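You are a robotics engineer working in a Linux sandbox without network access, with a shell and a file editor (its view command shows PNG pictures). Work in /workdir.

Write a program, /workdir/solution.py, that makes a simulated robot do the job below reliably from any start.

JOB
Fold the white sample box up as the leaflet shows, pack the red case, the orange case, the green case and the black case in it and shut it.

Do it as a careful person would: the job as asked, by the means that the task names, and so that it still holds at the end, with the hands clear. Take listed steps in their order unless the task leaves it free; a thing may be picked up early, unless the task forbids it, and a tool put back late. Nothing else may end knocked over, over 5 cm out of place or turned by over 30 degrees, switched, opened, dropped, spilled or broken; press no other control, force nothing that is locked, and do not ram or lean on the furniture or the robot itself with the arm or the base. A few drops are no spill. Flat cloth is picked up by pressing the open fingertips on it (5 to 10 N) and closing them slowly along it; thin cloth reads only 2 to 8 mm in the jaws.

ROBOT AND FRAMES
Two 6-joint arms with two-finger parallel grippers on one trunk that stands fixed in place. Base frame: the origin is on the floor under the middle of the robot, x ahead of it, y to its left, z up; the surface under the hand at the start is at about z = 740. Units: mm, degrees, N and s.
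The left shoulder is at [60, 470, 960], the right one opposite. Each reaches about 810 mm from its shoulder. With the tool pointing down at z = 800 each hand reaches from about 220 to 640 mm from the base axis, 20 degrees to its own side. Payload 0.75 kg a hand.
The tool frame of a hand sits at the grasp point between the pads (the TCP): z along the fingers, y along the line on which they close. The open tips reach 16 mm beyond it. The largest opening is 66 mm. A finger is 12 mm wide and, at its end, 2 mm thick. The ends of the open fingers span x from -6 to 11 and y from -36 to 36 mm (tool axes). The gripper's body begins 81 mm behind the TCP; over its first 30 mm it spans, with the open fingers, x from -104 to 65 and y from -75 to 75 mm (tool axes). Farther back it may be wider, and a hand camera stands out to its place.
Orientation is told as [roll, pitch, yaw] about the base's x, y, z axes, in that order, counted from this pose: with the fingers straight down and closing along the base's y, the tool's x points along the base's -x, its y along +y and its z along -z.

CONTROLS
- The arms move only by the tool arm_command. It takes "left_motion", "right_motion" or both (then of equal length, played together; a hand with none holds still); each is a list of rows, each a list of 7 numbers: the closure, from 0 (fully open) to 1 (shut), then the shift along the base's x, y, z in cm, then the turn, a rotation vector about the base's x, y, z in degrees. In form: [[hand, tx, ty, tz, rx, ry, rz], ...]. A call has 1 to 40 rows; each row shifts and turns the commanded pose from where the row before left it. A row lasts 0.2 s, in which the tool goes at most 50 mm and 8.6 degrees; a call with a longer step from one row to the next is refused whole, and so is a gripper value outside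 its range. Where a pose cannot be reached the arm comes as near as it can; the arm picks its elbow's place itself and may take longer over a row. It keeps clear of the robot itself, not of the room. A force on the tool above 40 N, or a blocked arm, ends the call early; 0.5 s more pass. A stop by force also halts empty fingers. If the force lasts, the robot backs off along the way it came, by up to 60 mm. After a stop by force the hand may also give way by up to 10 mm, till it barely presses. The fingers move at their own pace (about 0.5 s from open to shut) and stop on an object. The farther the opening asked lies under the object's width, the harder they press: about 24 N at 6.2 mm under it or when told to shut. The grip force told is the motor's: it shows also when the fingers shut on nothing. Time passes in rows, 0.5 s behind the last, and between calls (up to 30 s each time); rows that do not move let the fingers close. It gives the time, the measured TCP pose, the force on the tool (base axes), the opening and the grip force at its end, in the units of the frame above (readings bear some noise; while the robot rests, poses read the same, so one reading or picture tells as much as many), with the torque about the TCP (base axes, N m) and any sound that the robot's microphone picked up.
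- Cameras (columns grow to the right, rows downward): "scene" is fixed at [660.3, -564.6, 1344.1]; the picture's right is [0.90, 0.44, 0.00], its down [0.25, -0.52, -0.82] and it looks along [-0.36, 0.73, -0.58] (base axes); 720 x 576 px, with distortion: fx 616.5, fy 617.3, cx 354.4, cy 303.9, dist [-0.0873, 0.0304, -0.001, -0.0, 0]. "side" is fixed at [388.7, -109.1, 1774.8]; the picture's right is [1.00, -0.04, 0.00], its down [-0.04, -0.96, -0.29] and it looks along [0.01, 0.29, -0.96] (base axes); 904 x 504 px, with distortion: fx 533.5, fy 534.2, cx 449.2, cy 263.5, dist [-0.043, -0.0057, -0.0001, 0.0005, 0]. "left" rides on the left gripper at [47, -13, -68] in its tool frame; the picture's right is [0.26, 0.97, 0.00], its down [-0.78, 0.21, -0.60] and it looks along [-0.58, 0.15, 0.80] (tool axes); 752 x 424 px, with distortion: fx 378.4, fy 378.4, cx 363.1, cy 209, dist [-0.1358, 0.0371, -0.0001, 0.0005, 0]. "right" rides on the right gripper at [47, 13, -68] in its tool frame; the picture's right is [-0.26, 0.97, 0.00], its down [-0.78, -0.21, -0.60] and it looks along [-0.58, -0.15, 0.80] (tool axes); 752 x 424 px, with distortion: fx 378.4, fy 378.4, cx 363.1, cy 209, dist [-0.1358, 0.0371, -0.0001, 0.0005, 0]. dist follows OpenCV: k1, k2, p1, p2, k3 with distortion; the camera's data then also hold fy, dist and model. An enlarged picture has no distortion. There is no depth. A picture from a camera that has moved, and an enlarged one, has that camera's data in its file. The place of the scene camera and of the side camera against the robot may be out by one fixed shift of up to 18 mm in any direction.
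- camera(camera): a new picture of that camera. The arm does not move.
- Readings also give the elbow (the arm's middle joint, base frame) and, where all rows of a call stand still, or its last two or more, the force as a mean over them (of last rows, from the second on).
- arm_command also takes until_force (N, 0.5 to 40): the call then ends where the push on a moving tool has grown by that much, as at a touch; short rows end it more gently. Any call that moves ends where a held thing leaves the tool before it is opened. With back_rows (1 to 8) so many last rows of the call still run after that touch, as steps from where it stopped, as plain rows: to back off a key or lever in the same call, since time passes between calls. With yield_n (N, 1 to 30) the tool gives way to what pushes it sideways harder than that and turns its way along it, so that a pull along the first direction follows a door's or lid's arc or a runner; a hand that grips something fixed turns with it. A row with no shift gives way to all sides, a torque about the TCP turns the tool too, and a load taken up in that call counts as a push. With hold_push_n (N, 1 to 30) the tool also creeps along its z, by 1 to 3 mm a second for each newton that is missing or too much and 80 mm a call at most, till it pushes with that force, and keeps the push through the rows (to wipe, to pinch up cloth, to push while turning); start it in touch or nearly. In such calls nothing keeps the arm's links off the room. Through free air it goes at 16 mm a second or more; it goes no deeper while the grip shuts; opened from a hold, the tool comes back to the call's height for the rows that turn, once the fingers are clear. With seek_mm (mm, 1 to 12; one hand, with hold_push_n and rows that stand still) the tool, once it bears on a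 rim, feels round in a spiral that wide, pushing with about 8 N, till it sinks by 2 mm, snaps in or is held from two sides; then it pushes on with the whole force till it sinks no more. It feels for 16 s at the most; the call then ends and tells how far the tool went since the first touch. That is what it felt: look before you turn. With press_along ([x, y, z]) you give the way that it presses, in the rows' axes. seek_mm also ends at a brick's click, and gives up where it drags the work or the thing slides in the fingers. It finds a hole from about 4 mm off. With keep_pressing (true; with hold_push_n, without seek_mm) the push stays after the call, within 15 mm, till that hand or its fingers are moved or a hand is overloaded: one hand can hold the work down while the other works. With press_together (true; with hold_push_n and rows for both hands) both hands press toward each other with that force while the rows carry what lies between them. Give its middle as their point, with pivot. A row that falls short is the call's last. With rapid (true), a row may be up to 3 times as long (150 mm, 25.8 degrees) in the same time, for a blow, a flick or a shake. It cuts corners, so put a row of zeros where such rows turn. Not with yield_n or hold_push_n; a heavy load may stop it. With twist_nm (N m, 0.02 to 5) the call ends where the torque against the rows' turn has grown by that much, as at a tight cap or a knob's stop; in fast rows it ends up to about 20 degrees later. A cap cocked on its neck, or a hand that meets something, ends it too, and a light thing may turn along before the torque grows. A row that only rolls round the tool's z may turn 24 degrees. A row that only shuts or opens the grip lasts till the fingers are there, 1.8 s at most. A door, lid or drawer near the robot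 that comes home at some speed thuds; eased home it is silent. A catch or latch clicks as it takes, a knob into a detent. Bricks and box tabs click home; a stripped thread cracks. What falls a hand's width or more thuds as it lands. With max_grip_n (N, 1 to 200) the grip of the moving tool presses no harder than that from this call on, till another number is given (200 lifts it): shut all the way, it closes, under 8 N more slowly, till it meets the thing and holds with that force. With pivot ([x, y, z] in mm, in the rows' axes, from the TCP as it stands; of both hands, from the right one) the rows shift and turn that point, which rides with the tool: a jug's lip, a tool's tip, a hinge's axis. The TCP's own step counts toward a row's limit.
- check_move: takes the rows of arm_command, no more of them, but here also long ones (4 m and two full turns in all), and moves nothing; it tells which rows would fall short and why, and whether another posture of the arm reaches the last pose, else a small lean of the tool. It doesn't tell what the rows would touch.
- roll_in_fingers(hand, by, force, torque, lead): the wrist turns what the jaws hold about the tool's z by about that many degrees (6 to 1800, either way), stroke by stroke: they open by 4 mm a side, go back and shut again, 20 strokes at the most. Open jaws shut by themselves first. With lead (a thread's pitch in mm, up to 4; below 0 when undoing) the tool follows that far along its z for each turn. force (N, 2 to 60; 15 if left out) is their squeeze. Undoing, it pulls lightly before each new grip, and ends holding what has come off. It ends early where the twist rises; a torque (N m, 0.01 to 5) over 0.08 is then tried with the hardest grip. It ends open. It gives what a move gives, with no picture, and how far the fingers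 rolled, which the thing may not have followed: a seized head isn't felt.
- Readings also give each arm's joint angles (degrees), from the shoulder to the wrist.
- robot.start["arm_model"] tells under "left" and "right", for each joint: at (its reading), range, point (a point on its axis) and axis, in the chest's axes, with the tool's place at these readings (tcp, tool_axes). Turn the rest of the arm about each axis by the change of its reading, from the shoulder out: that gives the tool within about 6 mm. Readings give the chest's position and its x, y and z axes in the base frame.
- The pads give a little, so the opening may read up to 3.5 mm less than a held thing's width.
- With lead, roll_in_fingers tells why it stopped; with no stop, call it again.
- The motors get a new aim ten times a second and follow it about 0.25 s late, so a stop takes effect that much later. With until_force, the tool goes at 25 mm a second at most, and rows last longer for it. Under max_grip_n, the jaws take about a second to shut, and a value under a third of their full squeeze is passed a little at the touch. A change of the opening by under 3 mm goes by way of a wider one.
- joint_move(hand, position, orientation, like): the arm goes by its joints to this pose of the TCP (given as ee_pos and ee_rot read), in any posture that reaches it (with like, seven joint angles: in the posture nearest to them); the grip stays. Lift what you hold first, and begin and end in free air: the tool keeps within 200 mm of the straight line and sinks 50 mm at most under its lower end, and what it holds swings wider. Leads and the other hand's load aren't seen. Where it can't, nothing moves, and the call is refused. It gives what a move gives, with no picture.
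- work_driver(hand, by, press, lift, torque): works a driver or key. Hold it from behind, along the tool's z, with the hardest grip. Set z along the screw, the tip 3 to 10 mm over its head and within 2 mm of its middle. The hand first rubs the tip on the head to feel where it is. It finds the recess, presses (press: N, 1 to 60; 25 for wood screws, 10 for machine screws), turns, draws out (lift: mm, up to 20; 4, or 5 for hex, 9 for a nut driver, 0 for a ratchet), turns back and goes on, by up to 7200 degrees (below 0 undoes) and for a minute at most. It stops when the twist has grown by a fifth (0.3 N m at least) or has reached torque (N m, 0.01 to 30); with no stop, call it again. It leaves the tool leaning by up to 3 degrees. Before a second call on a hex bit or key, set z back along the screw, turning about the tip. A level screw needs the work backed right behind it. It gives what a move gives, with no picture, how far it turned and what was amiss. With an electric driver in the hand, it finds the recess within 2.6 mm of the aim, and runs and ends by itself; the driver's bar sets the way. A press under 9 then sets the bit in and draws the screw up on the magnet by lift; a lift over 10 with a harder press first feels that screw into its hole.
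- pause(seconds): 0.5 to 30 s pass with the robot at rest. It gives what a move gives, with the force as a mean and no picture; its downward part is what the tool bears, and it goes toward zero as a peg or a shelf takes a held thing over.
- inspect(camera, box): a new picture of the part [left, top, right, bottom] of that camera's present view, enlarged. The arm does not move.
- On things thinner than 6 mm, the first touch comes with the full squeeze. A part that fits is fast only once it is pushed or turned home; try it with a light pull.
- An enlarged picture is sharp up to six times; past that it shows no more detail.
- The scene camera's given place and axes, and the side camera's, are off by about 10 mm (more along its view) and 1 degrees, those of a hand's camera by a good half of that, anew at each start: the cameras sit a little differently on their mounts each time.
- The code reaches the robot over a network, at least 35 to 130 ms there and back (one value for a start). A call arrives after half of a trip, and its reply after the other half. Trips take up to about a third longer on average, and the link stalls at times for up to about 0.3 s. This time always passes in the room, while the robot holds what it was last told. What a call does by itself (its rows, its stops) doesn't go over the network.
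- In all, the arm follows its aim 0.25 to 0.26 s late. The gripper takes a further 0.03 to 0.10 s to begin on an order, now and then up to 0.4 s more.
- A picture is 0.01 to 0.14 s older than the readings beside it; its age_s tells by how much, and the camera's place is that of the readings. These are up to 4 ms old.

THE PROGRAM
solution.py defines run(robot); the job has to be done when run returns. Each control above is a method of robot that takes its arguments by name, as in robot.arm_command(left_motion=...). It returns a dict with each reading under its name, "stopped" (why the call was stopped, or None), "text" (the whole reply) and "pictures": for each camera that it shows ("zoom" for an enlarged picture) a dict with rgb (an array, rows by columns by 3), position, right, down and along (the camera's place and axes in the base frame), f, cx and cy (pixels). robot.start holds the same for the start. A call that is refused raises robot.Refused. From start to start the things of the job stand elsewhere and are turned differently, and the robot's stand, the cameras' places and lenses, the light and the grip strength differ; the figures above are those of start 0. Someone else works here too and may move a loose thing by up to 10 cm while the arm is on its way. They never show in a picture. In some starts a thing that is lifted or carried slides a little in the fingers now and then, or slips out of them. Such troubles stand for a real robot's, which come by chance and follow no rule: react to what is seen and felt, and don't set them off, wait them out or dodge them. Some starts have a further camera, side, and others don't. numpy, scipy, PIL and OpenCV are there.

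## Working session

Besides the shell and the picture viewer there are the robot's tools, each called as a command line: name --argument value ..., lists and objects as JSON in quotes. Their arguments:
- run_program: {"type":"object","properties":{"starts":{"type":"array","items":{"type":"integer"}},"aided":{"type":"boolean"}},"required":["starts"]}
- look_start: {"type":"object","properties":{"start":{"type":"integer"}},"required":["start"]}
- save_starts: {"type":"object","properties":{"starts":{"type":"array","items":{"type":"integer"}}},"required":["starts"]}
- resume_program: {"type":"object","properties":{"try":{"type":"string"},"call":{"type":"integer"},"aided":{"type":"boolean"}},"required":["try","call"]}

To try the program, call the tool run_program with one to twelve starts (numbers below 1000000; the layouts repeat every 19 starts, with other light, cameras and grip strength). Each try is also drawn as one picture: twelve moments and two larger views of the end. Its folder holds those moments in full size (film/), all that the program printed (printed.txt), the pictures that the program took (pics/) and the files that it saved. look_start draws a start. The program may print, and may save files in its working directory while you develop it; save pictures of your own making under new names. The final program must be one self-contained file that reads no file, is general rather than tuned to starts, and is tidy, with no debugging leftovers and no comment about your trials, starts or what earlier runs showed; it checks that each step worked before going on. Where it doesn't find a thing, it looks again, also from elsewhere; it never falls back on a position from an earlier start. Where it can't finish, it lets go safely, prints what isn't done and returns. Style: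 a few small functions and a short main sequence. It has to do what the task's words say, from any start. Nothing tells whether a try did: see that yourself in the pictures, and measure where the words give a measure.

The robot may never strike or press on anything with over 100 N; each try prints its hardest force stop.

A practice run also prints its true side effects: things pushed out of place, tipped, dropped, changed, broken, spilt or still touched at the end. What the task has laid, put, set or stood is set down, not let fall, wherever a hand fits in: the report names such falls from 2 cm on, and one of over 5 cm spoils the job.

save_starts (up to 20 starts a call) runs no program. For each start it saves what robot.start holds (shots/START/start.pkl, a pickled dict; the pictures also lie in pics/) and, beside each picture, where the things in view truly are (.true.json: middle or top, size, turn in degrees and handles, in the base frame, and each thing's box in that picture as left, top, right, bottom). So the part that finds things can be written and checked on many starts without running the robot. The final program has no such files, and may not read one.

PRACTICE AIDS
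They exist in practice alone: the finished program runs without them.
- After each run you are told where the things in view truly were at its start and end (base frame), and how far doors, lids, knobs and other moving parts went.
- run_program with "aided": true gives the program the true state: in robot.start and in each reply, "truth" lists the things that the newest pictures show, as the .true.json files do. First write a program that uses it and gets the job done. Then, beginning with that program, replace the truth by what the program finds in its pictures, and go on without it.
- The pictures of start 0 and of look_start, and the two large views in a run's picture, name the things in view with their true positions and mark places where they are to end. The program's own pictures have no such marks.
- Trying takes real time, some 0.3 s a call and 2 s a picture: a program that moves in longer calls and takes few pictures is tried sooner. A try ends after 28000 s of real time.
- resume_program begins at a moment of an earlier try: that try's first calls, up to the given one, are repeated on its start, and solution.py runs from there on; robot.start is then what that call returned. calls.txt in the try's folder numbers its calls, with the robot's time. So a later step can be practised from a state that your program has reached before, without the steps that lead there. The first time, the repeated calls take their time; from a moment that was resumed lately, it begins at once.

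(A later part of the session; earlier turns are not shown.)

```bash
cd /workdir; cat src/d_see.py
```

```text
# ---------------------------------------------------------------- seeing
SURE = .55                                  # share of the box's edges that a picture must confirm


def camera_pose(picture):
    return frame(np.array([picture['right'], picture['down'], picture['along']]).T, picture['position'])


def project(picture, camera, points):
    p = (np.asarray(points) - camera[:3, 3]) @ camera[:3, :3]
    depth = np.maximum(p[..., 2], 1e-3)
    x, y = p[..., 0] / depth, p[..., 1] / depth
    k1, k2, p1, p2, k3 = picture.get('dist', np.zeros(5))
    r = np.minimum(x * x + y * y, 3)
    scale = 1 + r * (k1 + r * (k2 + r * k3))
    u = x * scale + 2 * p1 * x * y + p2 * (r + 2 * x * x)
    v = y * scale + 2 * p2 * x * y + p1 * (r + 2 * y * y)
    return np.stack([picture['f'] * u + picture['cx'], picture.get('fy', picture['f']) * v + picture['cy']], -1)


def sample(image, pixels):
    pixels = np.clip(pixels, -9, 9999).astype('f4')
    return cv2.remap(image, pixels[..., 0], pixels[..., 1], cv2.INTER_LINEAR, borderMode=cv2.BORDER_REPLICATE)


def disc(size):
    return cv2.getStructuringElement(cv2.MORPH_ELLIPSE, (size, size))


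def hue(rgb):
    return rgb / (rgb.sum(-1, keepdims=True) + 1.)


def warmth(hues):
    return hues[..., 0] - hues[..., 2]


class View:
    """A picture prepared for finding the card's edges."""

    def __init__(self, name, picture):
        self.name, self.picture = name, picture
        rgb = picture['rgb'].astype('f4')
        blue = cv2.GaussianBlur(rgb[..., 2], (0, 0), .8)
        top = np.percentile(blue, 97)
        self.white = blue / top
        self.bright = cv2.GaussianBlur(rgb.max(2), (0, 0), .8) / top
        dark = cv2.morphologyEx((self.bright < .36).astype('u1'), cv2.MORPH_OPEN, disc(13))
        self.robot = cv2.dilate(dark, disc(9))

    def normals(self, camera, points, along, outward):
        """Pixels of edge points, the edges' normals there, and pixels moved along them per mm in x, y, z."""
        pixels = project(self.picture, camera, points)
        slopes = np.stack([project(self.picture, camera, points + e * .1) - pixels for e in np.eye(3)], 2) * 10
        tangent = unit(np.einsum('nij,nj->ni', slopes, along))
        normal = np.c_[tangent[:, 1], -tangent[:, 0]]
        normal *= np.sign(np.einsum('ni,nij,nj->n', normal, slopes, outward))[:, None]
        return pixels, normal, np.einsum('ni,nij->nj', normal, slopes)

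    def inside(self, pixels):
        return ((pixels > 3) & (pixels < np.array(self.white.shape[::-1]) - 4)).all(-1)

    def clear(self, pixels):
        """Which pixels lie in the picture and off the robot."""
        rows = pixels if pixels.ndim == 3 else np.r_[pixels, [[0, 0]]][None]
        return self.inside(pixels) & (sample(self.robot, rows) == 0).ravel()[:pixels[..., 0].size].reshape(pixels.shape[:-1])

    def steps(self, pixels, normal, reach, fingers=False):
        """Distance along each normal to the likeliest step from light to dark, and its height (0 for none)."""
        span = np.arange(-np.ceil(reach.max()) - 2, np.ceil(reach.max()) + 2.1, .5)
        line = pixels[:, None] + normal[:, None] * span[:, None]
        value = sample(np.minimum(self.bright, .6) if fingers else self.white, line)
        drop, span, rows = value[:, :-4] - value[:, 4:], span[2:-2], np.arange(len(pixels))
        drop = drop * (self.inside(line) if fingers else self.clear(line))[:, 2:-2]
        nearness = np.where(abs(span) <= reach[:, None], 1 - .5 * (span / reach[:, None]) ** 2, 0)
        best = np.clip(np.argmax((np.minimum(drop, .22) + .05 * drop) * nearness, 1), 2, len(span) - 3)
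        for _ in range(3):
            uphill = np.sign(drop[rows, best + 1] - drop[rows, best - 1]).astype(int)
            best = np.clip(best + uphill * (drop[rows, best + uphill] > drop[rows, best]), 2, len(span) - 3)
        a, b, c = (drop[rows, best + k] for k in (-1, 0, 1))
        offset = span[best] + .25 * np.clip((a - c) / (a - 2 * b + c - 1e-9), -2, 2)
        return offset, b * ((b > .07) & (a > 0) & (c > 0) & (abs(offset) < reach + 1))


def level_grid(centre, reach, height, step):
    """Points on a level plane round a centre; rows run along x and columns along y."""
    span = np.arange(-reach, reach + step / 2, step)
    return np.stack(np.meshgrid(centre[0] + span, centre[1] + span, [height], indexing='ij'), -1)[:, :, 0]


def slot(name):
    """Where a crease's angle sits in the state."""
    return 5 + NAMES.index(name)


def carried(owners, creases):
    """Which of these panels turn with any of the creases."""
    return CARRIED_BY[owners][:, [NAMES.index(name) - 1 for name in creases]].any(1)


class World:
    """Joint estimate of the box's pose, its crease angles and the errors of arms and cameras."""
    POSE, ANGLES = slice(0, 6), slice(6, 20)
    ERRORS = {'left': slice(20, 37), 'right': slice(37, 54), 'scene': slice(54, 60), 'side': slice(60, 66)}

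    def __init__(self, robot):
        self.robot = robot
        self.state = np.zeros(66)
        fixed = [12, 12, 20, 1, 1, 1]
        self.cov = np.diag(np.r_[np.zeros(20), ARM_SIGMA, ARM_SIGMA, fixed, fixed] ** 2)
        self.arms = {side: Arm(robot, side, self.state[self.ERRORS[side]]) for side in ('left', 'right')}
        self.left, self.right = self.arms.values()
        self.left.partner, self.right.partner = self.right, self.left
        self.misses = {name: 0 for name in ('scene', 'side') if name in robot.start['pictures']}
        self.calibrated, self.cases, self.station, self.room, self.table_hue = [], {}, None, None, None

    def box(self, state=None):
        s = self.state if state is None else state
        return frame(turn(Z * s[5]), s[:3])

    def frames(self, state=None):
        s = self.state if state is None else state
        return panel_frames(self.box(s), s[self.ANGLES])

    def corners(self):
        return np.concatenate([apply(pose, np.c_[outline, np.zeros(len(outline))])
                               for pose, (*_, outline) in zip(self.frames(), PANELS.values())])

    def angle(self, name):
        return self.state[slot(name)]

    def expect(self, name, angle, sigma):
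        k = slot(name)
        self.state[k], self.cov[k], self.cov[:, k] = angle, 0, 0
        self.cov[k, k] = sigma ** 2

    def doubt(self, sigma, *names):
        for name in names:
            self.expect(name, self.angle(name), sigma)

    def loosen(self, shift, spin):
        """Allow for the box having slid on the table."""
        self.cov[[0, 1, 5], [0, 1, 5]] += np.array([shift, shift, spin]) ** 2
        k = 6 + np.flatnonzero(CARRIED_BY[1:] @ (abs(self.state[self.ANGLES]) > 3))
        self.cov[k, k] += 1.2 ** 2

    def place(self, x, y, yaw):
        self.state[self.POSE] = x, y, TABLE + HALF, 0, 0, yaw

    def view(self, name, points=None, margin=0.):
        """A new picture; from a fixed camera, an enlarged one of the place round these points."""
        if name in self.arms:
            k = np.arange(66)[self.ERRORS[name]][:11]
            self.cov[k, k] += np.r_[.03, .03, .03, .08, .08, .08, 0, 0, .3, .3, .3] ** 2
        elif points is not None:
            whole = self.robot.start['pictures'][name]
            size = np.array(whole['rgb'].shape[1::-1])
            around = np.concatenate([points + margin * way for way in (X, -X, Y, -Y)])
            pixels = np.clip(project(whole, self.camera(name, whole), around), 0, size)
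            half = size * np.clip(np.ptp(pixels, axis=0) / size / 2, .09, .5).max()
            middle = np.clip((pixels.min(0) + pixels.max(0)) / 2, half, size - half)
            part = [int(round(v)) for v in np.r_[middle - half, middle + half]]
            return View(name, self.robot.inspect(camera=name, box=part)['pictures']['zoom'])
        return View(name, self.robot.camera(camera=name)['pictures'][name])

    def camera(self, name, picture, state=None):
        errors = (self.state if state is None else state)[self.ERRORS[name]]
        if name not in self.arms:
            return camera_pose(picture) @ frame(turn(errors[3:]), errors[:3])
        arm = self.arms[name]
        q = solve_joints(arm.shoulder, camera_pose(picture) @ np.linalg.inv(arm.mount))
        return arm.true_tool(q, errors) @ arm.true_mount(errors)

    def pixels(self, view, points):
        return project(view.picture, self.camera(view.name, view.picture), points)

    def pose_slopes(self, pose_of, part):
        """How a pose shifts and turns with each number of one part of the state."""
        pose, slopes = pose_of(self.state), np.zeros((6, 66))
        for k in range(66)[part]:
            slopes[:, k] = gap(pose, pose_of(self.state + .05 * (np.arange(66) == k))) / .05
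        return slopes

    @staticmethod
    def rigid_rows(slope, points, centre):
        return np.c_[slope, np.radians(np.cross(points - centre, slope))]

    def card_rows(self, view, state, camera, slopes):
        """Pixels and normals of the visible card edges, and how they move with the state."""
        frames = self.frames(state)
        owners, points, along, outward = box_edges(frames, camera)
        pixels, normal, slope = view.normals(camera, points, along, outward)
        rows = -self.rigid_rows(slope, points, camera[:3, 3]) @ slopes
        rows[:, self.POSE] = self.rigid_rows(slope, points, state[:3])
        for k, panel in enumerate(NAMES[1:]):
            point, axis = crease(panel)
            moment = np.radians(np.cross(points - apply(frames[k + 1], point), slope))
            rows[:, 6 + k] = moment @ frames[k + 1][:3, :3] @ axis * CARRIED_BY[owners, k]
        keep = view.clear(pixels)
        return pixels[keep], normal[keep], rows[keep], owners[keep]

    def finger_rows(self, view, state, mount, slopes):
        points, along, inward = finger_edges(self.arms[view.name].width)
        pixels, normal, slope = view.normals(mount, points, along, inward)
        rows, keep = -self.rigid_rows(slope, points, mount[:3, 3]) @ slopes, view.inside(pixels)
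        return pixels[keep], normal[keep], rows[keep], np.zeros(keep.sum(), int)

    def fit(self, view, state, widest, skip=(), fingers=False):
        """Pull the estimate onto the edges in a picture; gives state, covariance, and hit and panel per edge point."""
        def camera(s):
            return self.arms[view.name].true_mount(s[part]) if fingers else self.camera(view.name, view.picture, s)

        part = self.ERRORS[view.name]
        slopes = self.pose_slopes(camera, part)
        for limit in [r for r in (45, 45, 30, 30, 20, 20, 14, 10, 7, 5, 3, 3) if r <= widest]:
            edges = (self.finger_rows if fingers else self.card_rows)(view, state, camera(state), slopes)
            pixels, normal, rows, owners = (values[~carried(edges[3], skip)] for values in edges)
            if len(pixels) < 12:
                return self.state.copy(), self.cov, np.zeros(0, bool), np.zeros(0, int)
            reach = np.minimum(3 + 2.5 * np.sqrt(np.einsum('ij,ij->i', rows @ self.cov, rows)), limit)
            offset, height = view.steps(pixels, normal, reach, fingers)
            target, miss = offset + rows @ (state - self.state), offset * .5
            for _ in range(4):
                weight = (height > 0) / (1 + (miss / (reach / 4)) ** 2) / (1 + reach / 3) ** 2
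                cov = np.linalg.solve(np.eye(66) + self.cov @ ((rows.T * weight) @ rows), self.cov)
                change = cov @ (rows.T @ (weight * target))
                miss = target - rows @ change
            state = self.state + change
        return state, (cov + cov.T) / 2, (height > 0) & (abs(miss) < 1.3), owners

    def search(self, view, shift, spin, skip):
        """The few poses of the box, this near to the present one, whose edges best match the picture."""
        camera, step = self.camera(view.name, view.picture), 3 if shift < 60 else 5
        owners, points, _, outward = box_edges(self.frames(), camera)
        chosen, eye, count = np.flatnonzero(~carried(owners, skip))[::step - 1], camera[:3, 3], int(shift / step)
        grid = level_grid(self.state, shift + 350, TABLE + 3, step)
        pixels = self.pixels(view, grid)
        white = np.where(view.clear(pixels), sample(view.white, pixels), np.float32('nan'))
        windows, found = np.lib.stride_tricks.sliding_window_view(white, (2 * count + 1,) * 2), []
        for yaw in np.arange(-spin, spin + 1, 2.5):
            sides = []
            for probe in (-step - .5, step + .5):
                rays = apply(about(self.state[:3], Z * yaw), points[chosen] + outward[chosen] * probe) - eye
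                cells = (eye + rays * (TABLE + 3 - eye[2]) / rays[:, 2:] - grid[0, 0])[:, :2] / step - count
                sides.append(windows[tuple(np.clip(cells.round(), 0, len(windows) - 1).astype(int).T)])
            score = np.nansum(np.clip(sides[0] - sides[1], 0, .25) - .08, 0)
            found.append((score.max(), yaw, *(np.array(divmod(score.argmax(), len(score))) - count) * step))
        peaks = sorted(f for k, f in enumerate(found) if f == max(found[max(k - 2, 0):k + 3]))[-3:]
        return [self.state + np.r_[x, y, 0, 0, 0, yaw, np.zeros(60)]
                for score, yaw, x, y in peaks if score >= min(peaks[-1][0], .7 * peaks[-1][0])]

    def likeliest(self, view, state, guesses):
        """The two guesses at some crease angles whose edges show best in the picture."""
        camera, scores = self.camera(view.name, view.picture, state), []
        for guess in guesses:
            owners, *edges = box_edges(self.frames(self.guessed(state, guess)), camera)
            pixels, normal, _ = view.normals(camera, *edges)
            keep = carried(owners, guess) & view.clear(pixels)
            heights = view.steps(pixels[keep], normal[keep], np.full(keep.sum(), 2.5))[1] if keep.any() else 0
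            scores.append(np.sum(np.minimum(heights, .25) - .06))
        peaks = [k for k in np.argsort(scores) if scores[k] == max(scores[max(k - 2, 0):k + 3])]
        return [guesses[k] for k in peaks[-2:]]

    @staticmethod
    def guessed(state, guess):
        out = state.copy()
        out[[slot(name) for name in guess]] = list(guess.values())
        return out

    def look(self, view, guesses=({},), shift=0, spin=0, widest=14):
        """Update the estimate from a picture, seeking the box this far round its place and trying guesses at some
        crease angles. Tells whether its edges were found."""
        before, fits, loose = (self.state.copy(), self.cov.copy()), [], guesses[0]
        RECORD(self, view, guesses, shift, spin, widest)  #D
        if shift:
            self.loosen(shift / 2, spin / 2)
        starts = self.search(view, shift, spin, loose) if shift else [before[0]]
        if loose:
            poses = [self.fit(view, start, widest, loose) for start in starts]
            starts = [max(poses, key=lambda fit: fit[2].sum() - .5 * len(fit[2]))[0]]
        for guess in self.likeliest(view, starts[0], guesses) if loose else guesses:
            for panel, angle in guess.items():
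                self.expect(panel, angle, 5)
            for start in starts:
                state, cov, hits, owners = self.fit(view, self.guessed(start, guess), widest)
                own = hits[carried(owners, loose)] if loose else hits
                share = min(hits.sum() / max(len(hits), 40 + shift), own.sum() / max(len(own), 24) + .15)
                fits.append((hits.sum() - .5 * len(hits) + 30 * (share > SURE), share, state, cov))
        _, share, state, cov = max(fits, key=lambda fit: fit[0])
        DEBUG(self, view, state, share)  #D
        self.state[:], self.cov = (state, cov) if share > SURE else before
        return share > SURE

    def aim(self, arm, point, distance=250., spin=0., lean=(0, 0)):
        """Point a hand's camera at a point, leaning the hand outward as far as its reach needs."""
        outward, poses = turn(Z * heading(point - arm.shoulder)), []
        for far in np.arange(0, 1.5, .25):
            pose = hand_pose(Z * 0, outward @ [lean[0] + far * .7, lean[1], -1], outward @ turn(Z * spin / (1 + far)) @ Y)
            poses.append(arm.viewing(pose, point, distance + 60 * far))
        arm.swing(max(poses, key=lambda pose: min(arm.slack(pose), 2)), OPEN)

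    def calibrate(self, arm):
        """Learn where a hand and its camera truly are by looking at the box from several sides."""
        views, good = [(270, 0, (0, 0)), (220, 50, (.1, .5)), (220, -50, (.1, -.5)), (200, 0, (-.2, 0)), (200, 90, (.6, 0))], 0
        for distance, spin, lean in views:
            self.aim(arm, apply(self.box(), (0, -10, 0)), distance, spin, lean)
            view = self.view(arm.side)
            if not good:
                state, cov, hits, _ = self.fit(view, self.state.copy(), 45, fingers=True)
                if hits.sum() > .45 * max(len(hits), 30):
                    self.state[:], self.cov = state, cov
            good += good and self.look(view, widest=45) or self.look(view, shift=57, spin=12, widest=45) or \
                self.look(view, shift=140, spin=30, widest=45)
        log('calibrated', good, arm.errors)  #D
        if good < 3:
            raise Failed(f'the {arm.side} camera did not find the box')
        self.calibrated.append(arm)

    def glance(self, patience, guesses, shift, spin):
        """Seek the box with the fixed cameras, leaving out those that have lately missed it this often."""
        for name in sorted(self.misses, key=self.misses.get):
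            if self.misses[name] < patience:
                if self.look(self.view(name, self.corners(), shift), guesses, shift, spin):
                    self.misses[name] = 0
                    return True
                self.misses[name] += 1
        return False

    def track(self, arm, guesses=({},), shift=27, spin=12):
        """Find the box anew after touching it: with a fixed camera if one sees it, and then with the hand's."""
        middle = np.r_[np.mean([PANELS[name][1] for name in guesses[0]] or [(0, 0)], 0) * .8, 15]
        for patience, turned in ((2, 0), (9, 40), (9, -40)):
            found = self.glance(patience, guesses, shift, spin)
            if found:
                close = self.view(arm.side)
                if self.look(close, widest=20) or guesses[0] and self.look(close, guesses, widest=20):
                    return
            self.aim(arm, apply(self.box(), middle), 225 + shift, turned)
            if self.look(self.view(arm.side), guesses, 0 if found else shift, spin, 20) or found:
                return
            shift, spin = 130, 45
        raise Failed('the box was lost from sight')

    def card_at(self, arm, points, distance, lean=0.):
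        """At what share of these points of the box's frame a hand's camera sees card rather than table."""
        points = apply(self.box(), points)
        self.aim(arm, points.mean(0), distance, lean=(lean, 0))
        view = self.view(arm.side)
        pixels = self.pixels(view, points)
        hues = hue(sample(cv2.blur(view.picture['rgb'], (3, 3)), pixels[None]))[0][view.clear(pixels)]
        STRIP(view, pixels, hues)  #D
        return np.mean(warmth(hues) < .6 * warmth(self.table_hue)) if len(hues) else 1.


# ---------------------------------------------------------------- the table and the cases
CASE, LABEL = (46., 17.), (34., 22.)        # a case's width and height, and its label's sides
COLOURS = {'red': (.67, .28, .23), 'orange': (.93, .57, .25), 'green': (.34, .62, .45), 'black': (.25, .22, .21)}
WORKSPACE = np.array([450., 0., TABLE])


def tint(paint):
    """Hue and brightness of a paint, given as a share of the label's white."""
    return np.r_[(paint - paint.mean()) / (np.linalg.norm(paint - paint.mean()) + .1), paint.max()]


def cases_in(world, view, centre=WORKSPACE, reach=560, top=TABLE + CASE[1]):
    """The cases in a picture, found by their white labels: colour -> pose on the table."""
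    grid, found = level_grid(centre, reach, top, 1.), []
    pixels = world.pixels(view, grid)
    rgb = sample(view.picture['rgb'], pixels).astype('f4') * view.inside(pixels)[..., None]
    pale = cv2.morphologyEx(rgb.min(2), cv2.MORPH_CLOSE, disc(3))
    for level in np.linspace(.4, .85, 10) * pale.max():
        for outline in cv2.findContours((pale > level).astype('u1'), cv2.RETR_LIST, cv2.CHAIN_APPROX_SIMPLE)[0]:
            (column, row), sides, angle = cv2.minAreaRect(outline)
            misfit = np.hypot(max(sides) - LABEL[0], min(sides) - LABEL[1])
            if misfit > 7 or cv2.contourArea(cv2.convexHull(outline)) < .82 * np.prod(sides):
                continue
            pose = frame(turn(Z * (90 * (sides[0] > sides[1]) - angle)), grid[0, 0] * [1, 1, 0] + [row, column, TABLE])
            ring, label = (apply(pose, [(x, y * s, 0) for x in np.linspace(-14, 14, 8) for s in (-1, 1)]) for y in (17, 8))
            ring, label = (sample(rgb, (points - grid[0, 0])[None, :, 1::-1])[0] for points in (ring, label))
            white = np.percentile(label, 70, axis=0) + 1
            paint = np.median(ring, 0) / white
            misfit += 25 * (ring / white).std(0).mean() + 20 * max(paint.min() - .45, 0)
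            if misfit < 8 and paint.min() < .65:
                found.append((misfit, pose, paint))
    found.sort(key=lambda case: case[0])
    found = [case for k, case in enumerate(found) if all(np.linalg.norm((case[1] - other[1])[:3, 3]) > 30 for other in found[:k])]
    PAINTS(found)  #D
    unlike = np.array([[np.linalg.norm(tint(paint) - tint(np.array(usual))) for *_, paint in found] for usual in COLOURS.values()])
    return {list(COLOURS)[i]: found[k][1] for i, k in zip(*linear_sum_assignment(np.minimum(unlike, .3))) if unlike[i, k] < .3}
```

```bash
cd /workdir; cat src/g_pack.py src/h_lid.py src/dev.py; cat fl.sh st3.py
```

```text
# ---------------------------------------------------------------- packing
SLOTS = [(-34, -24), (34, -24), (-34, 32), (34, 32)]        # places of the cases on the box's bottom
SHORT_OF = frame(origin=(25, 0, -70))                       # from a hold to the pose for a close look
BACK_OUT = frame(origin=(0, 0, -45))
RELEASE = 53.                                               # opening that frees a case and fits between the walls


def hold_on_case(tilt, yaw):
    """Fingertip pose on a case's sides, in the case's frame."""
    ahead = turn(Z * yaw) @ X
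    return hand_pose(ahead * 7 * np.tan(np.radians(tilt)) + Z * (3 + 5 * abs(sin(tilt))),
                     ahead * sin(tilt) - Z * cos(tilt), np.cross(Z, ahead))


HOLDS = [hold_on_case(tilt, yaw + skew) for tilt, skew in
         sorted(itertools.product(range(-40, 51, 5), (0, 12, -12, 24, -24)),
                key=lambda way: abs(way[0]) + 2.5 * abs(way[1]) + 40 * (way[0] < -10))
         for yaw in (0, 90, 180, 270)]


def obstacles(world, colour):
    """Points on whatever of the box stands up, and on the other cases."""
    square = np.array([(1, 1), (1, -1), (-1, -1), (-1, 1)]) * CASE[0] / 2
    shapes = [(pose, corners) for pose, (*_, corners) in zip(world.frames(), PANELS.values())] + \
        [(shifted(case, Z * CASE[1]), square) for name, case in world.cases.items() if name != colour]
    points = np.concatenate([apply(pose, np.array(points_along([*corners, corners[0]], 7))[:, :3] * [1, 1, 0])
                             for pose, corners in shapes])
    return points[points[:, 2] > TABLE + 9]


def fits(arm, tip, width, points):
    """Whether the hand reaches this pose from above and keeps off these points."""
    above = [shifted(tip @ back, Z * 25) for back in (BACK_OUT, SHORT_OF)] if width == OPEN else [shifted(tip, Z * 70)]
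    way = [tip, *above]
    if min(map(arm.slack, way)) < 1 or min(map(beam_gap, way)) < 5:
        return False
    x, y, z = apply(np.linalg.inv(tip), np.concatenate([points, points - Z * 20, points - Z * 40])).T
    outside = [z, x - np.interp(-z, [0, 60, 97], [5, 17, 65]), -x - np.interp(-z, [0, 60, 97], [5, 28, 104]),
               abs(y) - np.interp(-z, [0, 97], [width / 2 + 1, width / 2 + 46])]
    return np.max(outside, 0).min() > 1.5


def spots_for(world, colour, suits):
    """Poses on the free table that suit a case, those first that both the carrying hand and the left one reach well."""
    box, case = outline(world.corners()), world.cases[colour][:3, 3]
    others = [pose[:3, 3] for name, pose in world.cases.items() if name != colour]
    spots = [spot for spot in world.room if spot[0] > 320 and abs(spot[1]) < 170 and depth_in(box, spot) < -45
             and all(np.linalg.norm(spot - other) > 85 for other in others) and suits(spot)]
    carrier = min(world.arms.values(), key=lambda arm: np.linalg.norm(case - arm.shoulder))
    spots.sort(key=lambda spot: np.linalg.norm([max(np.linalg.norm(spot - arm.shoulder) - 600, 0) for arm in (world.left, carrier)]) +
               .1 * np.linalg.norm(spot - case))
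    return [frame(turn(Z * heading(spot - world.left.shoulder)), spot) for spot in spots[:40]]


def carries(world, colour, places):
    """Ways of carrying a case to these places, the best first: a hand, its hold, and the case's pose there.
    Only the left hand reaches into the box, and nearly upright."""
    case, points = world.cases[colour], obstacles(world, colour)
    arms = sorted(world.arms.values(), key=lambda arm: np.linalg.norm(case[:3, 3] - arm.shoulder))
    holds = {arm: list(itertools.islice((hold for hold in HOLDS if fits(arm, case @ hold, OPEN, points)), 40)) for arm in arms}
    for some, place in itertools.product((slice(6), slice(6, None)), places):
        ways = [(world.left, hold) for hold in holds[world.left][:14] if -hold[2, 2] > cos(27)] if in_box(world, place) else \
            [(arm, hold) for arm in arms for hold in holds[arm][some]]
        for arm, hold in ways:
            targets = [place @ frame(turn(Z * yaw)) for yaw in (0, 90, 180, 270)]
            targets.sort(key=lambda target: abs(arm.joints_for(target @ hold)[5]))
            yield from itertools.islice(((arm, hold, target) for target in targets if fits(arm, target @ hold, RELEASE, points)), 1)


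def take(arm, world, colour, hold):
    """Look closely at a case from just short of it and grip it. Tells whether it is held."""
    case = world.cases.pop(colour)
    arm.swing(case @ hold @ SHORT_OF, OPEN)
    found = cases_in(world, world.view(arm.side), case[:3, 3], 90, case[2, 3] + CASE[1])
    seen = next((pose for pose in found.values() if np.linalg.norm((pose - case)[:2, 3]) < 30), found.get(colour))
    log('close look', colour, None if seen is None else gap(case, seen))  #D
    if seen is None:
        return False
    shift, spin = (seen - case)[:3, 3] * [1, 1, 0], wrap(4 * gap(case, seen)[5]) / 4
    case = frame(turn(Z * spin) @ case[:3, :3], case[:3, 3] + shift)
    if np.linalg.norm(shift) > 20 or abs(spin) > 12:
        world.cases[colour] = case
        return False
    arm.go(case @ hold @ frame(origin=-Z * 30), within=2)
    arm.follow([case @ hold], speed=60)
    arm.settle(case @ hold, 2, 1)
    log('  at', gap(case @ hold, arm.tip))  #D
    if np.linalg.norm(gap(case @ hold, arm.tip)[:3]) > 8:
        return False
    arm.follow([case @ hold], 52, free=False)
    arm.follow([case @ hold], 37, free=False)
    log('  grip', arm.width, arm.squeeze)  #D
    return holding(arm)


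def holding(arm):
    return 41 < arm.width < 62 and arm.squeeze > 8


def put(arm, pose):
    """Carry a case low over the walls and set it down. Tells whether it stayed in the hand till then."""
    arm.swing(shifted(pose, Z * 55), clear=TABLE + 66)
    if not holding(arm):
        return False
    arm.follow([shifted(pose, Z * 22)])
    arm.settle(shifted(pose, Z * 22), 1.5, 2)
    arm.follow([shifted(pose, -Z)], speed=50, free=False)
    log('  put', arm.width, arm.squeeze, gap(pose, arm.tip)[:3])  #D
    kept = holding(arm)
    arm.follow([shifted(pose, -Z)], max(RELEASE, arm.width + 6), free=False)
    arm.follow([shifted(pose, Z * 70)], free=False)
    return kept


def deliver(arm, pose):
    """Set the held case down at a pose, or back where it was if the arm is stopped twice. Tells whether it got there."""
    origin = arm.tip
    with contextlib.suppress(Failed):
        arm.follow([origin @ BACK_OUT], free=False)
    for goal in (pose, pose, origin):
        with contextlib.suppress(Failed):
            return put(arm, goal) and goal is pose


def in_box(world, case):
    return (abs(apply(np.linalg.inv(world.box()), case[:3, 3])[:2]) < (80, 62)).all()


def note_cases(world, view, *where):
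    for colour, case in cases_in(world, view, *where).items():
        world.cases = {name: pose for name, pose in world.cases.items() if np.linalg.norm((pose - case)[:2, 3]) > 35}
        world.cases[colour] = shifted(case, Z * 2 * HALF * in_box(world, case))


def seek(world, colour):
    """Look for a case in and round the box, and then all over the table."""
    world.right.park()
    world.track(world.left)
    world.aim(world.left, world.state[:3], 260)
    note_cases(world, world.view('left'), world.state[:3], 240)
    views = outlooks(world)
    while colour not in world.cases:
        view = next(views, None)
        if view is None:
            raise Failed(f'the {colour} case was not found')
        note_cases(world, view)


def move_case(world, colour, placed, places):
    """Carry a case until it is seen to be placed. After a miss, another way of carrying it is tried."""
    misses = 0
    for _ in range(9):
        if colour not in world.cases:
            seek(world, colour)
        if placed(world.cases[colour]):
            return
        ways = list(itertools.islice(carries(world, colour, places()), max(2 * misses - 1, 1)))
        if not ways:
            raise Failed(f'no hand can take the {colour} case')
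        arm, hold, target = ways[-1]
        log('carry', colour, arm.side, world.cases[colour][:2, 3], 'tilt %.0f' % np.degrees(np.arccos(-hold[2, 2])), target[:2, 3])  #D
        arm.partner.park()
        if arm not in world.calibrated:
            world.calibrate(arm)
        if not (attempt(take, arm, world, colour, hold) and deliver(arm, target @ hold)):
            arm.retreat()
            misses += 1
        elif not placed(target):
            world.cases[colour] = target
    raise Failed(f'the {colour} case could not be carried')


def make_room(world, goal):
    """Set aside the cases that lie in the box's way to a pose."""
    def jam(point):
        return max(crowding(advance(box, gap(box, goal) * share), point) for share in (.25, .5, .75, 1))

    box, crowding = world.box(), crowding_of(world)
    for colour in [colour for colour, case in world.cases.items() if jam(case[:3, 3]) > 10]:
        with contextlib.suppress(Failed):
            move_case(world, colour, lambda case: jam(case[:3, 3]) <= 10, lambda: spots_for(
                world, colour, lambda spot: not jam(spot) and np.linalg.norm(spot - goal[:3, 3]) > 220))


def pack_case(world, colour):
    """Set a case on the freest place in the box, by way of the table if the left hand does not reach it."""
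    def places():
        slots = [world.box() @ frame(origin=(*slot, HALF)) for slot in SLOTS]
        slot = max(slots, key=lambda slot: min(50, *np.linalg.norm(case_places(world) - slot[:3, 3], axis=1)))
        far = np.linalg.norm(world.cases[colour][:3, 3] - world.left.shoulder)
        return [slot] + spots_for(world, colour, lambda spot: np.linalg.norm(spot - world.left.shoulder) < far - 25)

    move_case(world, colour, functools.partial(in_box, world), places)


# ---------------------------------------------------------------- the lid
LID_STATION = frame(turn(Z * 4), (436, 60, TABLE + HALF))       # both hands reach the box well here
LID_WAY = [  # angles of the back wall and of the lid, the fingertip's place along the lid, the hand's lean, its opening
    (34, 0, 165, 42, 6), (23, 0, 140, 45, 6), (27, 0, 106, 47, 6), (44, 0, 104, 50, 6), (64, 4, 95, 48, 6),
    (80, 10, 80, 45, 10), (88, 22, 64, 42, 40), (90, 35, 56, 38, 66), (90, 52, 54, 35, 66),
    (90, 68, 53, 32, 60), (90, 73, 53, 30, 60), (90, 78, 53, 28, 60), (90, 90, 53, 23, 60.5)]
RAISED = [{'back': back, 'lid': lid} for lid in (0, 15, 35, 52) for back in range(0, 91, 3)]
ABOVE_LID = TABLE + 200
OVER_LID = [(x, -62, 62) for x in range(-70, 83, 4)] + [(83, y, 62) for y in range(-62, 101, 4)]


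def lid_frame(box, back, lid):
    angles = [{'back': back, 'lid': lid}.get(name, 0) for name in NAMES[1:]]
    return panel_frames(box, angles)[NAMES.index('lid')]


def anchor_path(box):
    """Shut fingers come down on a packed case, so that the tray cannot tip."""
    return [(box @ hand_pose((38, -9, z), (.18, .58, -1), Y), 0, -push * Z) for z, push in ((95, 0), (34, 0), (18, 0), (19, 12))]


def lift_path(box):
    """Poses of a hand that holds a wing and raises the lid by it."""
    grip = hand_pose((-82.5, 185, 14), (0, -sin(47), -cos(47)), X)
    return [lid_frame(box, .92 * angle, .08 * angle) @ grip for angle in np.linspace(0, 81, 10)]


def lift_lid(arm, box):
    """While the other hand holds the tray down, pinch a wing and bend the back wall up."""
    helper, anchor, path = arm.partner, anchor_path(box), lift_path(box)
    perform(helper, [(0, anchor[:1]), (100, anchor[1:2])])
    helper.settle(anchor[1][0], 2, 1)
    perform(helper, [(50, anchor[2:])])
    where(W, helper, 'anchor')  #D
    arm.swing(shifted(path[0], Z * 50), 40)
    arm.go(path[0], speed=80, within=2)
    arm.follow(path[:1], 0, free=False)
    arm.follow(path[1:], speed=70, free=False)
    SNAP(arm, 'lift')  #D
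    arm.wait(10)
    arm.follow(path[:4:-1], speed=90, free=False)
    arm.follow(path[5:6], 36, free=False)
    arm.follow([path[5] @ frame(origin=-Z * 80)], free=False)
    perform(helper, [(60, anchor[2:0:-1]), (100, anchor[:1])])
    SNAP(arm, 'rest')  #D


def shut_path(arm, box):
    """One fingertip gets behind the raised lid and leads it over and down; the other ends up backing the back wall."""
    def at(stance, back, lid, reach, lean, width):
        point = ray(back, 43.1) + ray(back + lid, reach) + ray(back + lid - 90, 2)
        return jaws(flat_hinge(box, 'back') @ frame(origin=X * -12), stance, INNER, *point, -lean, width)

    return max(([at(stance, *way) for way in LID_WAY] for stance in (1, -1)), key=lambda path: arm.ease([p[0] for p in path]))


def shut(arm, world):
    """The left hand brings the lid down while the right one holds the box and then tucks the flap in."""
    helper = arm.partner
    tuck, lid = approach(helper, world, 'tuck'), shut_path(arm, world.box())
    perform(helper, [(80, tuck[:1])])
    arm.swing(*lid[0][:2])
    perform(arm, [(90, lid[1:6])])
    SNAP(arm, 'o5')  #D
    perform(arm, [(60, lid[6:10])])
    arm.settle(lid[9][0], 1.5, 2)
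    SNAP(arm, 'over')  #D
    perform(helper, [(100, tuck[1:4])])
    helper.settle(tuck[3][0], 2, 2)
    SNAP(helper, 't5')  #D
    perform(helper, [(30, tuck[4:6])])
    for push, lower in zip(tuck[6:9], lid[9:12]):
        perform(helper, [(30, [push])])
        helper.settle(push[0], 2, 2)
        perform(arm, [(30, [lower])])
        arm.settle(lower[0], 1.5, 1)
        SNAP(helper, 't')  #D
    perform(helper, [(60, tuck[9:])])
    SNAP(arm, 'tucked')  #D
    home, width, _ = lid[-1]
    perform(arm, [(25, [lid[-1], (shifted(home, -Z * 2), width, -12 * Z)])])
    SNAP(arm, 'home')  #D
    arm.wait(12)
    perform(arm, [(25, [lid[-1], (shifted(home, Z * 8 + home[:3, 2] * -6), OPEN, 0 * Z)]),
                  (100, [(home @ frame(origin=-Z * 150), OPEN, 0 * Z)])])
    SNAP(arm, 'up')  #D


def close_lid(world):
    """Raise the lid and shut it, until nothing of it is seen to stand above the box."""
    left, right = world.left, world.right
    for _ in range(3):
        if world.angle('back') < 20:
            bring(world, left, LID_STATION, 5, 12)
            left.clear = right.clear = ABOVE_LID
            attempt(lift_lid, left, world.box())
            world.expect('back', 35, 5)
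            world.track(left, RAISED)
        else:
            bring(world, left, LID_STATION, 15, 45)
        if world.angle('back') >= 20:
            attempt(shut, left, world)
            right.retreat()
            right.park()
            if world.card_at(left, OVER_LID, 330, .6) < .06:
                SNAP(left, 'end')  #D
                return
            world.track(left, RAISED)
    raise Failed('the lid does not stay shut')


def move_to_lid_station(world):
    world.cases, world.station = {}, LID_STATION
    world.right.park()
    bring(world, world.left, world.station)


# ---------------------------------------------------------------- the job
def sides_in_turn(world):
    """The side walls, first the one that the hand gets at with less turning of the box."""
    return sorted(('side+', 'side-'), key=lambda name: -handiest(world.left, functools.partial(rolling, name), world.station)[0])


def steps(world):
    """The job's steps in their order: what each does, its function and its details."""
    yield 'find the box and the cases', survey
    yield from ((f'raise the wall {name}', fold, name) for name in sides_in_turn(world))
    yield from ((f'fold in the {name}', fold_ear, name) for name in ('front ear+', 'back ear+', 'back ear-', 'front ear-'))
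    yield 'break the crease of the inner wall', fold, 'rim'
    yield from ((f'square the wall {name}', square_side, name) for name in ('side+', 'side-'))
    yield 'lock the front wall', lock_front
    yield from ((f'pack the {colour} case', pack_case, colour) for colour in COLOURS)
    yield 'bring the box to where the lid is shut', move_to_lid_station
    yield from ((f'raise the lid\'s {name}', fold, name) for name in ('wing+', 'wing-', 'flap'))
    yield 'shut the lid', close_lid


def clear_hands(world):
    for arm in world.arms.values():
        with contextlib.suppress(Failed, world.robot.Refused):
            arm.retreat()
            arm.park()


def achieve(world, step, *details):
    """Do a step, beginning it anew twice if it fails. Gives what went wrong, if it never worked."""
    for count in range(3):
        try:
            if count and world.station is not None:
                world.track(world.left, shift=60, spin=25)
            return step(world, *details)
        except (Failed, world.robot.Refused) as failure:
            log('STEP FAILED', failure)  #D
            trouble = str(failure)
            clear_hands(world)
    return trouble


def run(robot):
    world = World(robot)
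    WORLD(world)  #D
    for purpose, *step in steps(world):
        trouble = achieve(world, *step)
        if trouble:
            print(f'Not done: could not {purpose} ({trouble}), so the later steps are left undone too.')
            return
    clear_hands(world)
    print('The box is folded, packed and shut.')


# ---- development harness
import pickle, sys, time, os, traceback
np.set_printoptions(precision=1, suppress=True, linewidth=220)
TRUE={'right side':'side+','left side':'side-','right front ear':'front ear+','left front ear':'front ear-','right back ear':'back ear+','left back ear':'back ear-','front wall':'front','wall top':'rim','inner wall':'inner','back wall':'back','lid':'lid','right lid wing':'wing+','left lid wing':'wing-','lid flap':'flap'}
SHORT=dict(zip(NAMES,'B s+ s- fe+ fe- be+ be- F rim in bk lid w+ w- flap'.split()))
class Rob:
    def __init__(s,r): s.r=r; s.n=0; s.start=r.start; s.Refused=r.Refused; s.last=r.start; s.truth=r.start.get('truth'); s.clock=0; s.trace=[]
    def __getattr__(s,k):
        def f(**kw):
            s.n+=1; r=getattr(s.r,k)(**kw); s.last=r; s.clock=r.get('clock',s.clock)
            if r.get('pictures'): s.truth=r.get('truth')
            if k=='arm_command':
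                extra=[' '.join(l for l in r['text'].split('chest axes')[-1].split('\n')[1:] if not l.startswith('stops so far'))]
                if extra and extra[0].strip(): log('   !!',extra[0].strip()[:300])
            return r
        return f
RB=None; LOG=None
def log(*a):
    if LOG: print('[%d %.0fs]'%(RB.n,RB.clock),*a,file=LOG,flush=True)
    else: print(*a)
def truth_angles():
    return {TRUE[t['name'][17:]]:t['now'] for t in RB.truth or [] if t['name'][17:] in TRUE}
def truth_box():
    for t in RB.truth or []:
        if t['name']=='white sample box': return t
def tstr():
    b=truth_box(); a=truth_angles()
    return ('T(%d %d %d y%d t%d) '%(*b['centre'],b['yaw'],b['tilt']) if b else '')+' '.join('%s=%.0f'%(SHORT[k],a[k]) for k in NAMES if k in a and abs(a[k])>.7)
def overlay(w,view,state):
    im=view.picture['rgb'][...,::-1].copy(); C=w.camera(view.name,view.picture,state)
    for u in project(view.picture,C,box_edges(w.frames(state),C)[1]):
        if abs(u).max()<3000: cv2.circle(im,(int(u[0]*8),int(u[1]*8)),8,(0,0,255),-1,cv2.LINE_AA,3)
    return im
def DEBUG(w,view,state,share):
    global LASTLOOK
    LASTLOOK=view,state,share
    if RB is None: return
    t=truth_angles(); bad=' '.join('%s~%.0f'%(SHORT[k],state[slot(k)]) for k in t if abs(state[slot(k)]-t[k])>5)
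    log('look',view.name,'%.2f'%share,'E(%.0f %.0f y%.0f)'%tuple(state[[0,1,5]]),bad,'|',tstr())
    os.makedirs('dbg',exist_ok=True); cv2.imwrite('dbg/%03d_%s.jpg'%(RB.n,view.name),overlay(w,view,state))
    REC[-1].update(out=state.copy(),share=share,truth=t,box=truth_box()); pickle.dump(REC[-1],open('looks.pkl','ab'))
REC=[]
def RECORD(w,view,guesses,shift,spin,widest):
    if RB is not None: REC[:]=[dict(n=view.n,state=w.state.copy(),cov=w.cov.astype('f4'),name=view.name,pic={k:v for k,v in view.picture.items() if k!='rgb'},guesses=guesses,shift=shift,spin=spin,widest=widest)]
def STRIP(view,pixels,hues):
    if RB is None: return
    log('strip',np.percentile(warmth(hues),[0,10,50,90,100])*100 if len(hues) else None,'table %.0f'%(100*warmth(W.table_hue)),len(hues),tstr())
    im=view.picture['rgb'][...,::-1].copy()
    for u in pixels: cv2.circle(im,(int(u[0]),int(u[1])),1,(0,0,255),-1)
    os.makedirs('dbg',exist_ok=True); cv2.imwrite('dbg/%03d_strip.jpg'%RB.n,im)
_vi=View.__init__
def vi(s,*a): _vi(s,*a); s.n=RB.n if RB else 0
View.__init__=vi
def where(w,a,tag=''):
    B=np.linalg.inv(w.box()); log(tag,'tip',apply(B,a.tip[:3,3]),'err',B[:3,:3]@gap(a.true_tool(a.goal)@TIP,a.tip)[:3],'f',a.force.round(),'w',a.width,a.squeeze)
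def snap(w,tag='',centre=(0,-40,30),r=110):
    v=w.view('scene',apply(w.box(),[centre]),r); os.makedirs('dbg',exist_ok=True); cv2.imwrite('dbg/%03d_z%s.jpg'%(RB.n,tag),v.picture['rgb'][...,::-1]); T=list(RB.truth or [])
    if 'side' in w.misses:
        v=w.view('side',apply(w.box(),[centre]),r); cv2.imwrite('dbg/%03d_y%s.jpg'%(RB.n,tag),v.picture['rgb'][...,::-1]); RB.truth=T+list(RB.truth or [])
    log('snap',tag,tstr())
def variant():
    m=re.search(r'start(\d+)',os.getcwd()); return int(m[1])//19 if m else 0
def PAINTS(f):
    global LASTP
    LASTP=f
def WORLD(w):
    global W
    W=w
def SNAP(a,tag):
    where(W,a,tag); lid=not(tag[0] in 'pr'); snap(W,tag,(0,50,50) if lid else (0,-50,30),170 if lid else 110)
_track=World.track
def cheat_track(w,arm,guesses=({},),shift=27,spin=12):
    try: _track(w,arm,guesses,shift,spin); lost=False
    except Failed:
        if not RB.start.get('truth'): raise
        lost=True
    if not RB.start.get('truth'): return
    t=truth_angles(); b=truth_box()
    def wrong(): return [k for k in t if abs(t[k]-w.angle(k))>(9 if k not in('rim','inner') and 'ear' not in k else 16)]
    if lost or wrong() or not b or np.linalg.norm(b['centre'][:2]-w.state[:2])>14:
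        RB.camera(camera='scene'); t=t|truth_angles(); b=truth_box() or b; log('CHEAT','lost'*lost,wrong(),tstr())
        if lost or np.linalg.norm(b['centre'][:2]-w.state[:2])>14: w.place(*b['centre'][:2],b['yaw'])
        for k in (t if lost else wrong()): w.expect(k,t[k],2)
        w.loosen(3,1.5); w.aim(arm,w.state[:3],250); w.look(w.view(arm.side),widest=20)
World.track=cheat_track
if 'run' in globals(): job=run
def run(robot):
    global RB,LOG
    RB=Rob(robot); LOG=open('log.txt','w')
    try: job(RB); log('END')
    except Exception: log("ERR "+" ".join(traceback.format_exc().split("\n")[-7:])[-500:])
def PLAY(arm,speed,points,tag,cuts):
    i=0
    for j in [c for c in cuts if c<len(points)]+[len(points)]:
        perform(arm,[(speed,points[i:j])]); i=j; SNAP(arm,'%s%d'%(tag,j))
def CHEAT(w):
    if not RB.start.get('truth'): return
    T=RB.truth; RB.camera(camera='scene'); t=truth_angles(); bad=[k for k in t if abs(t[k]-w.angle(k))>12]
    for k in bad: w.expect(k,t[k],3)
    if bad: log('CHEAT',bad,tstr())
def startno():
    m=re.search(r'start(\d+)',os.getcwd()); return int(m[1]) if m else 0
# usage: fl.sh run/dir from-pattern to-pattern
awk -v a="$2" -v b="$3" '$0~a{c++} c>='${4:-1}'{print} c>='${4:-1}' && b!="" && $0~b{exit}' runs/$1/log.txt | grep -v "look\|land\|part\|held \|pl[0-9]" | sed 's/be[+-]=[-0-9]* //g; s/T([^)]*)//; s/^\[[0-9]* [0-9]*s\] snap [a-z0-9]*/@/; s/  */ /g; s/(the readings.*//' | tr '\n' '~' | sed 's/~@/ |/g' | tr '~' '\n' | cut -c1-230
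import re,sys,glob
for d in sorted(sum((glob.glob('runs/%s_start*'%a) for a in sys.argv[1:]),[])):
    out=[]; w=''
    for l in open(d+'/log.txt'):
        g=lambda k:(re.search(r' %s=(-?\d+)'%k,l) or [0,'?'])[1]
        m=re.search(r'\] (raise|roll|press) ',l)
        if m: out.append('|'+m[1][:2])
        m=re.search(r'\] p[rsp] tip \[(.*?)\].* w (\S+) (\S+)',l)
        if m: w='z%.0f,w%.0f,s%.0f'%(float(m[1].split()[2]),float(m[2]),float(m[3]))
        m=re.search(r'snap (p[rsp])',l)
        if m: out.append('%s(%s)'%(g('rim'),w) if m[1]=='pr' else g('rim'))
        if 'snap pz' in l: out.append('>%s/%s/%s'%(g('F'),g('rim'),g('in')))
        if 'heard' in l: out.append('CLICK')
        if out and 'FAIL ' in l: out.append('X')
        if 'LOCKED' in l: break
    print(d[5:],' '.join(out)[:250])
```

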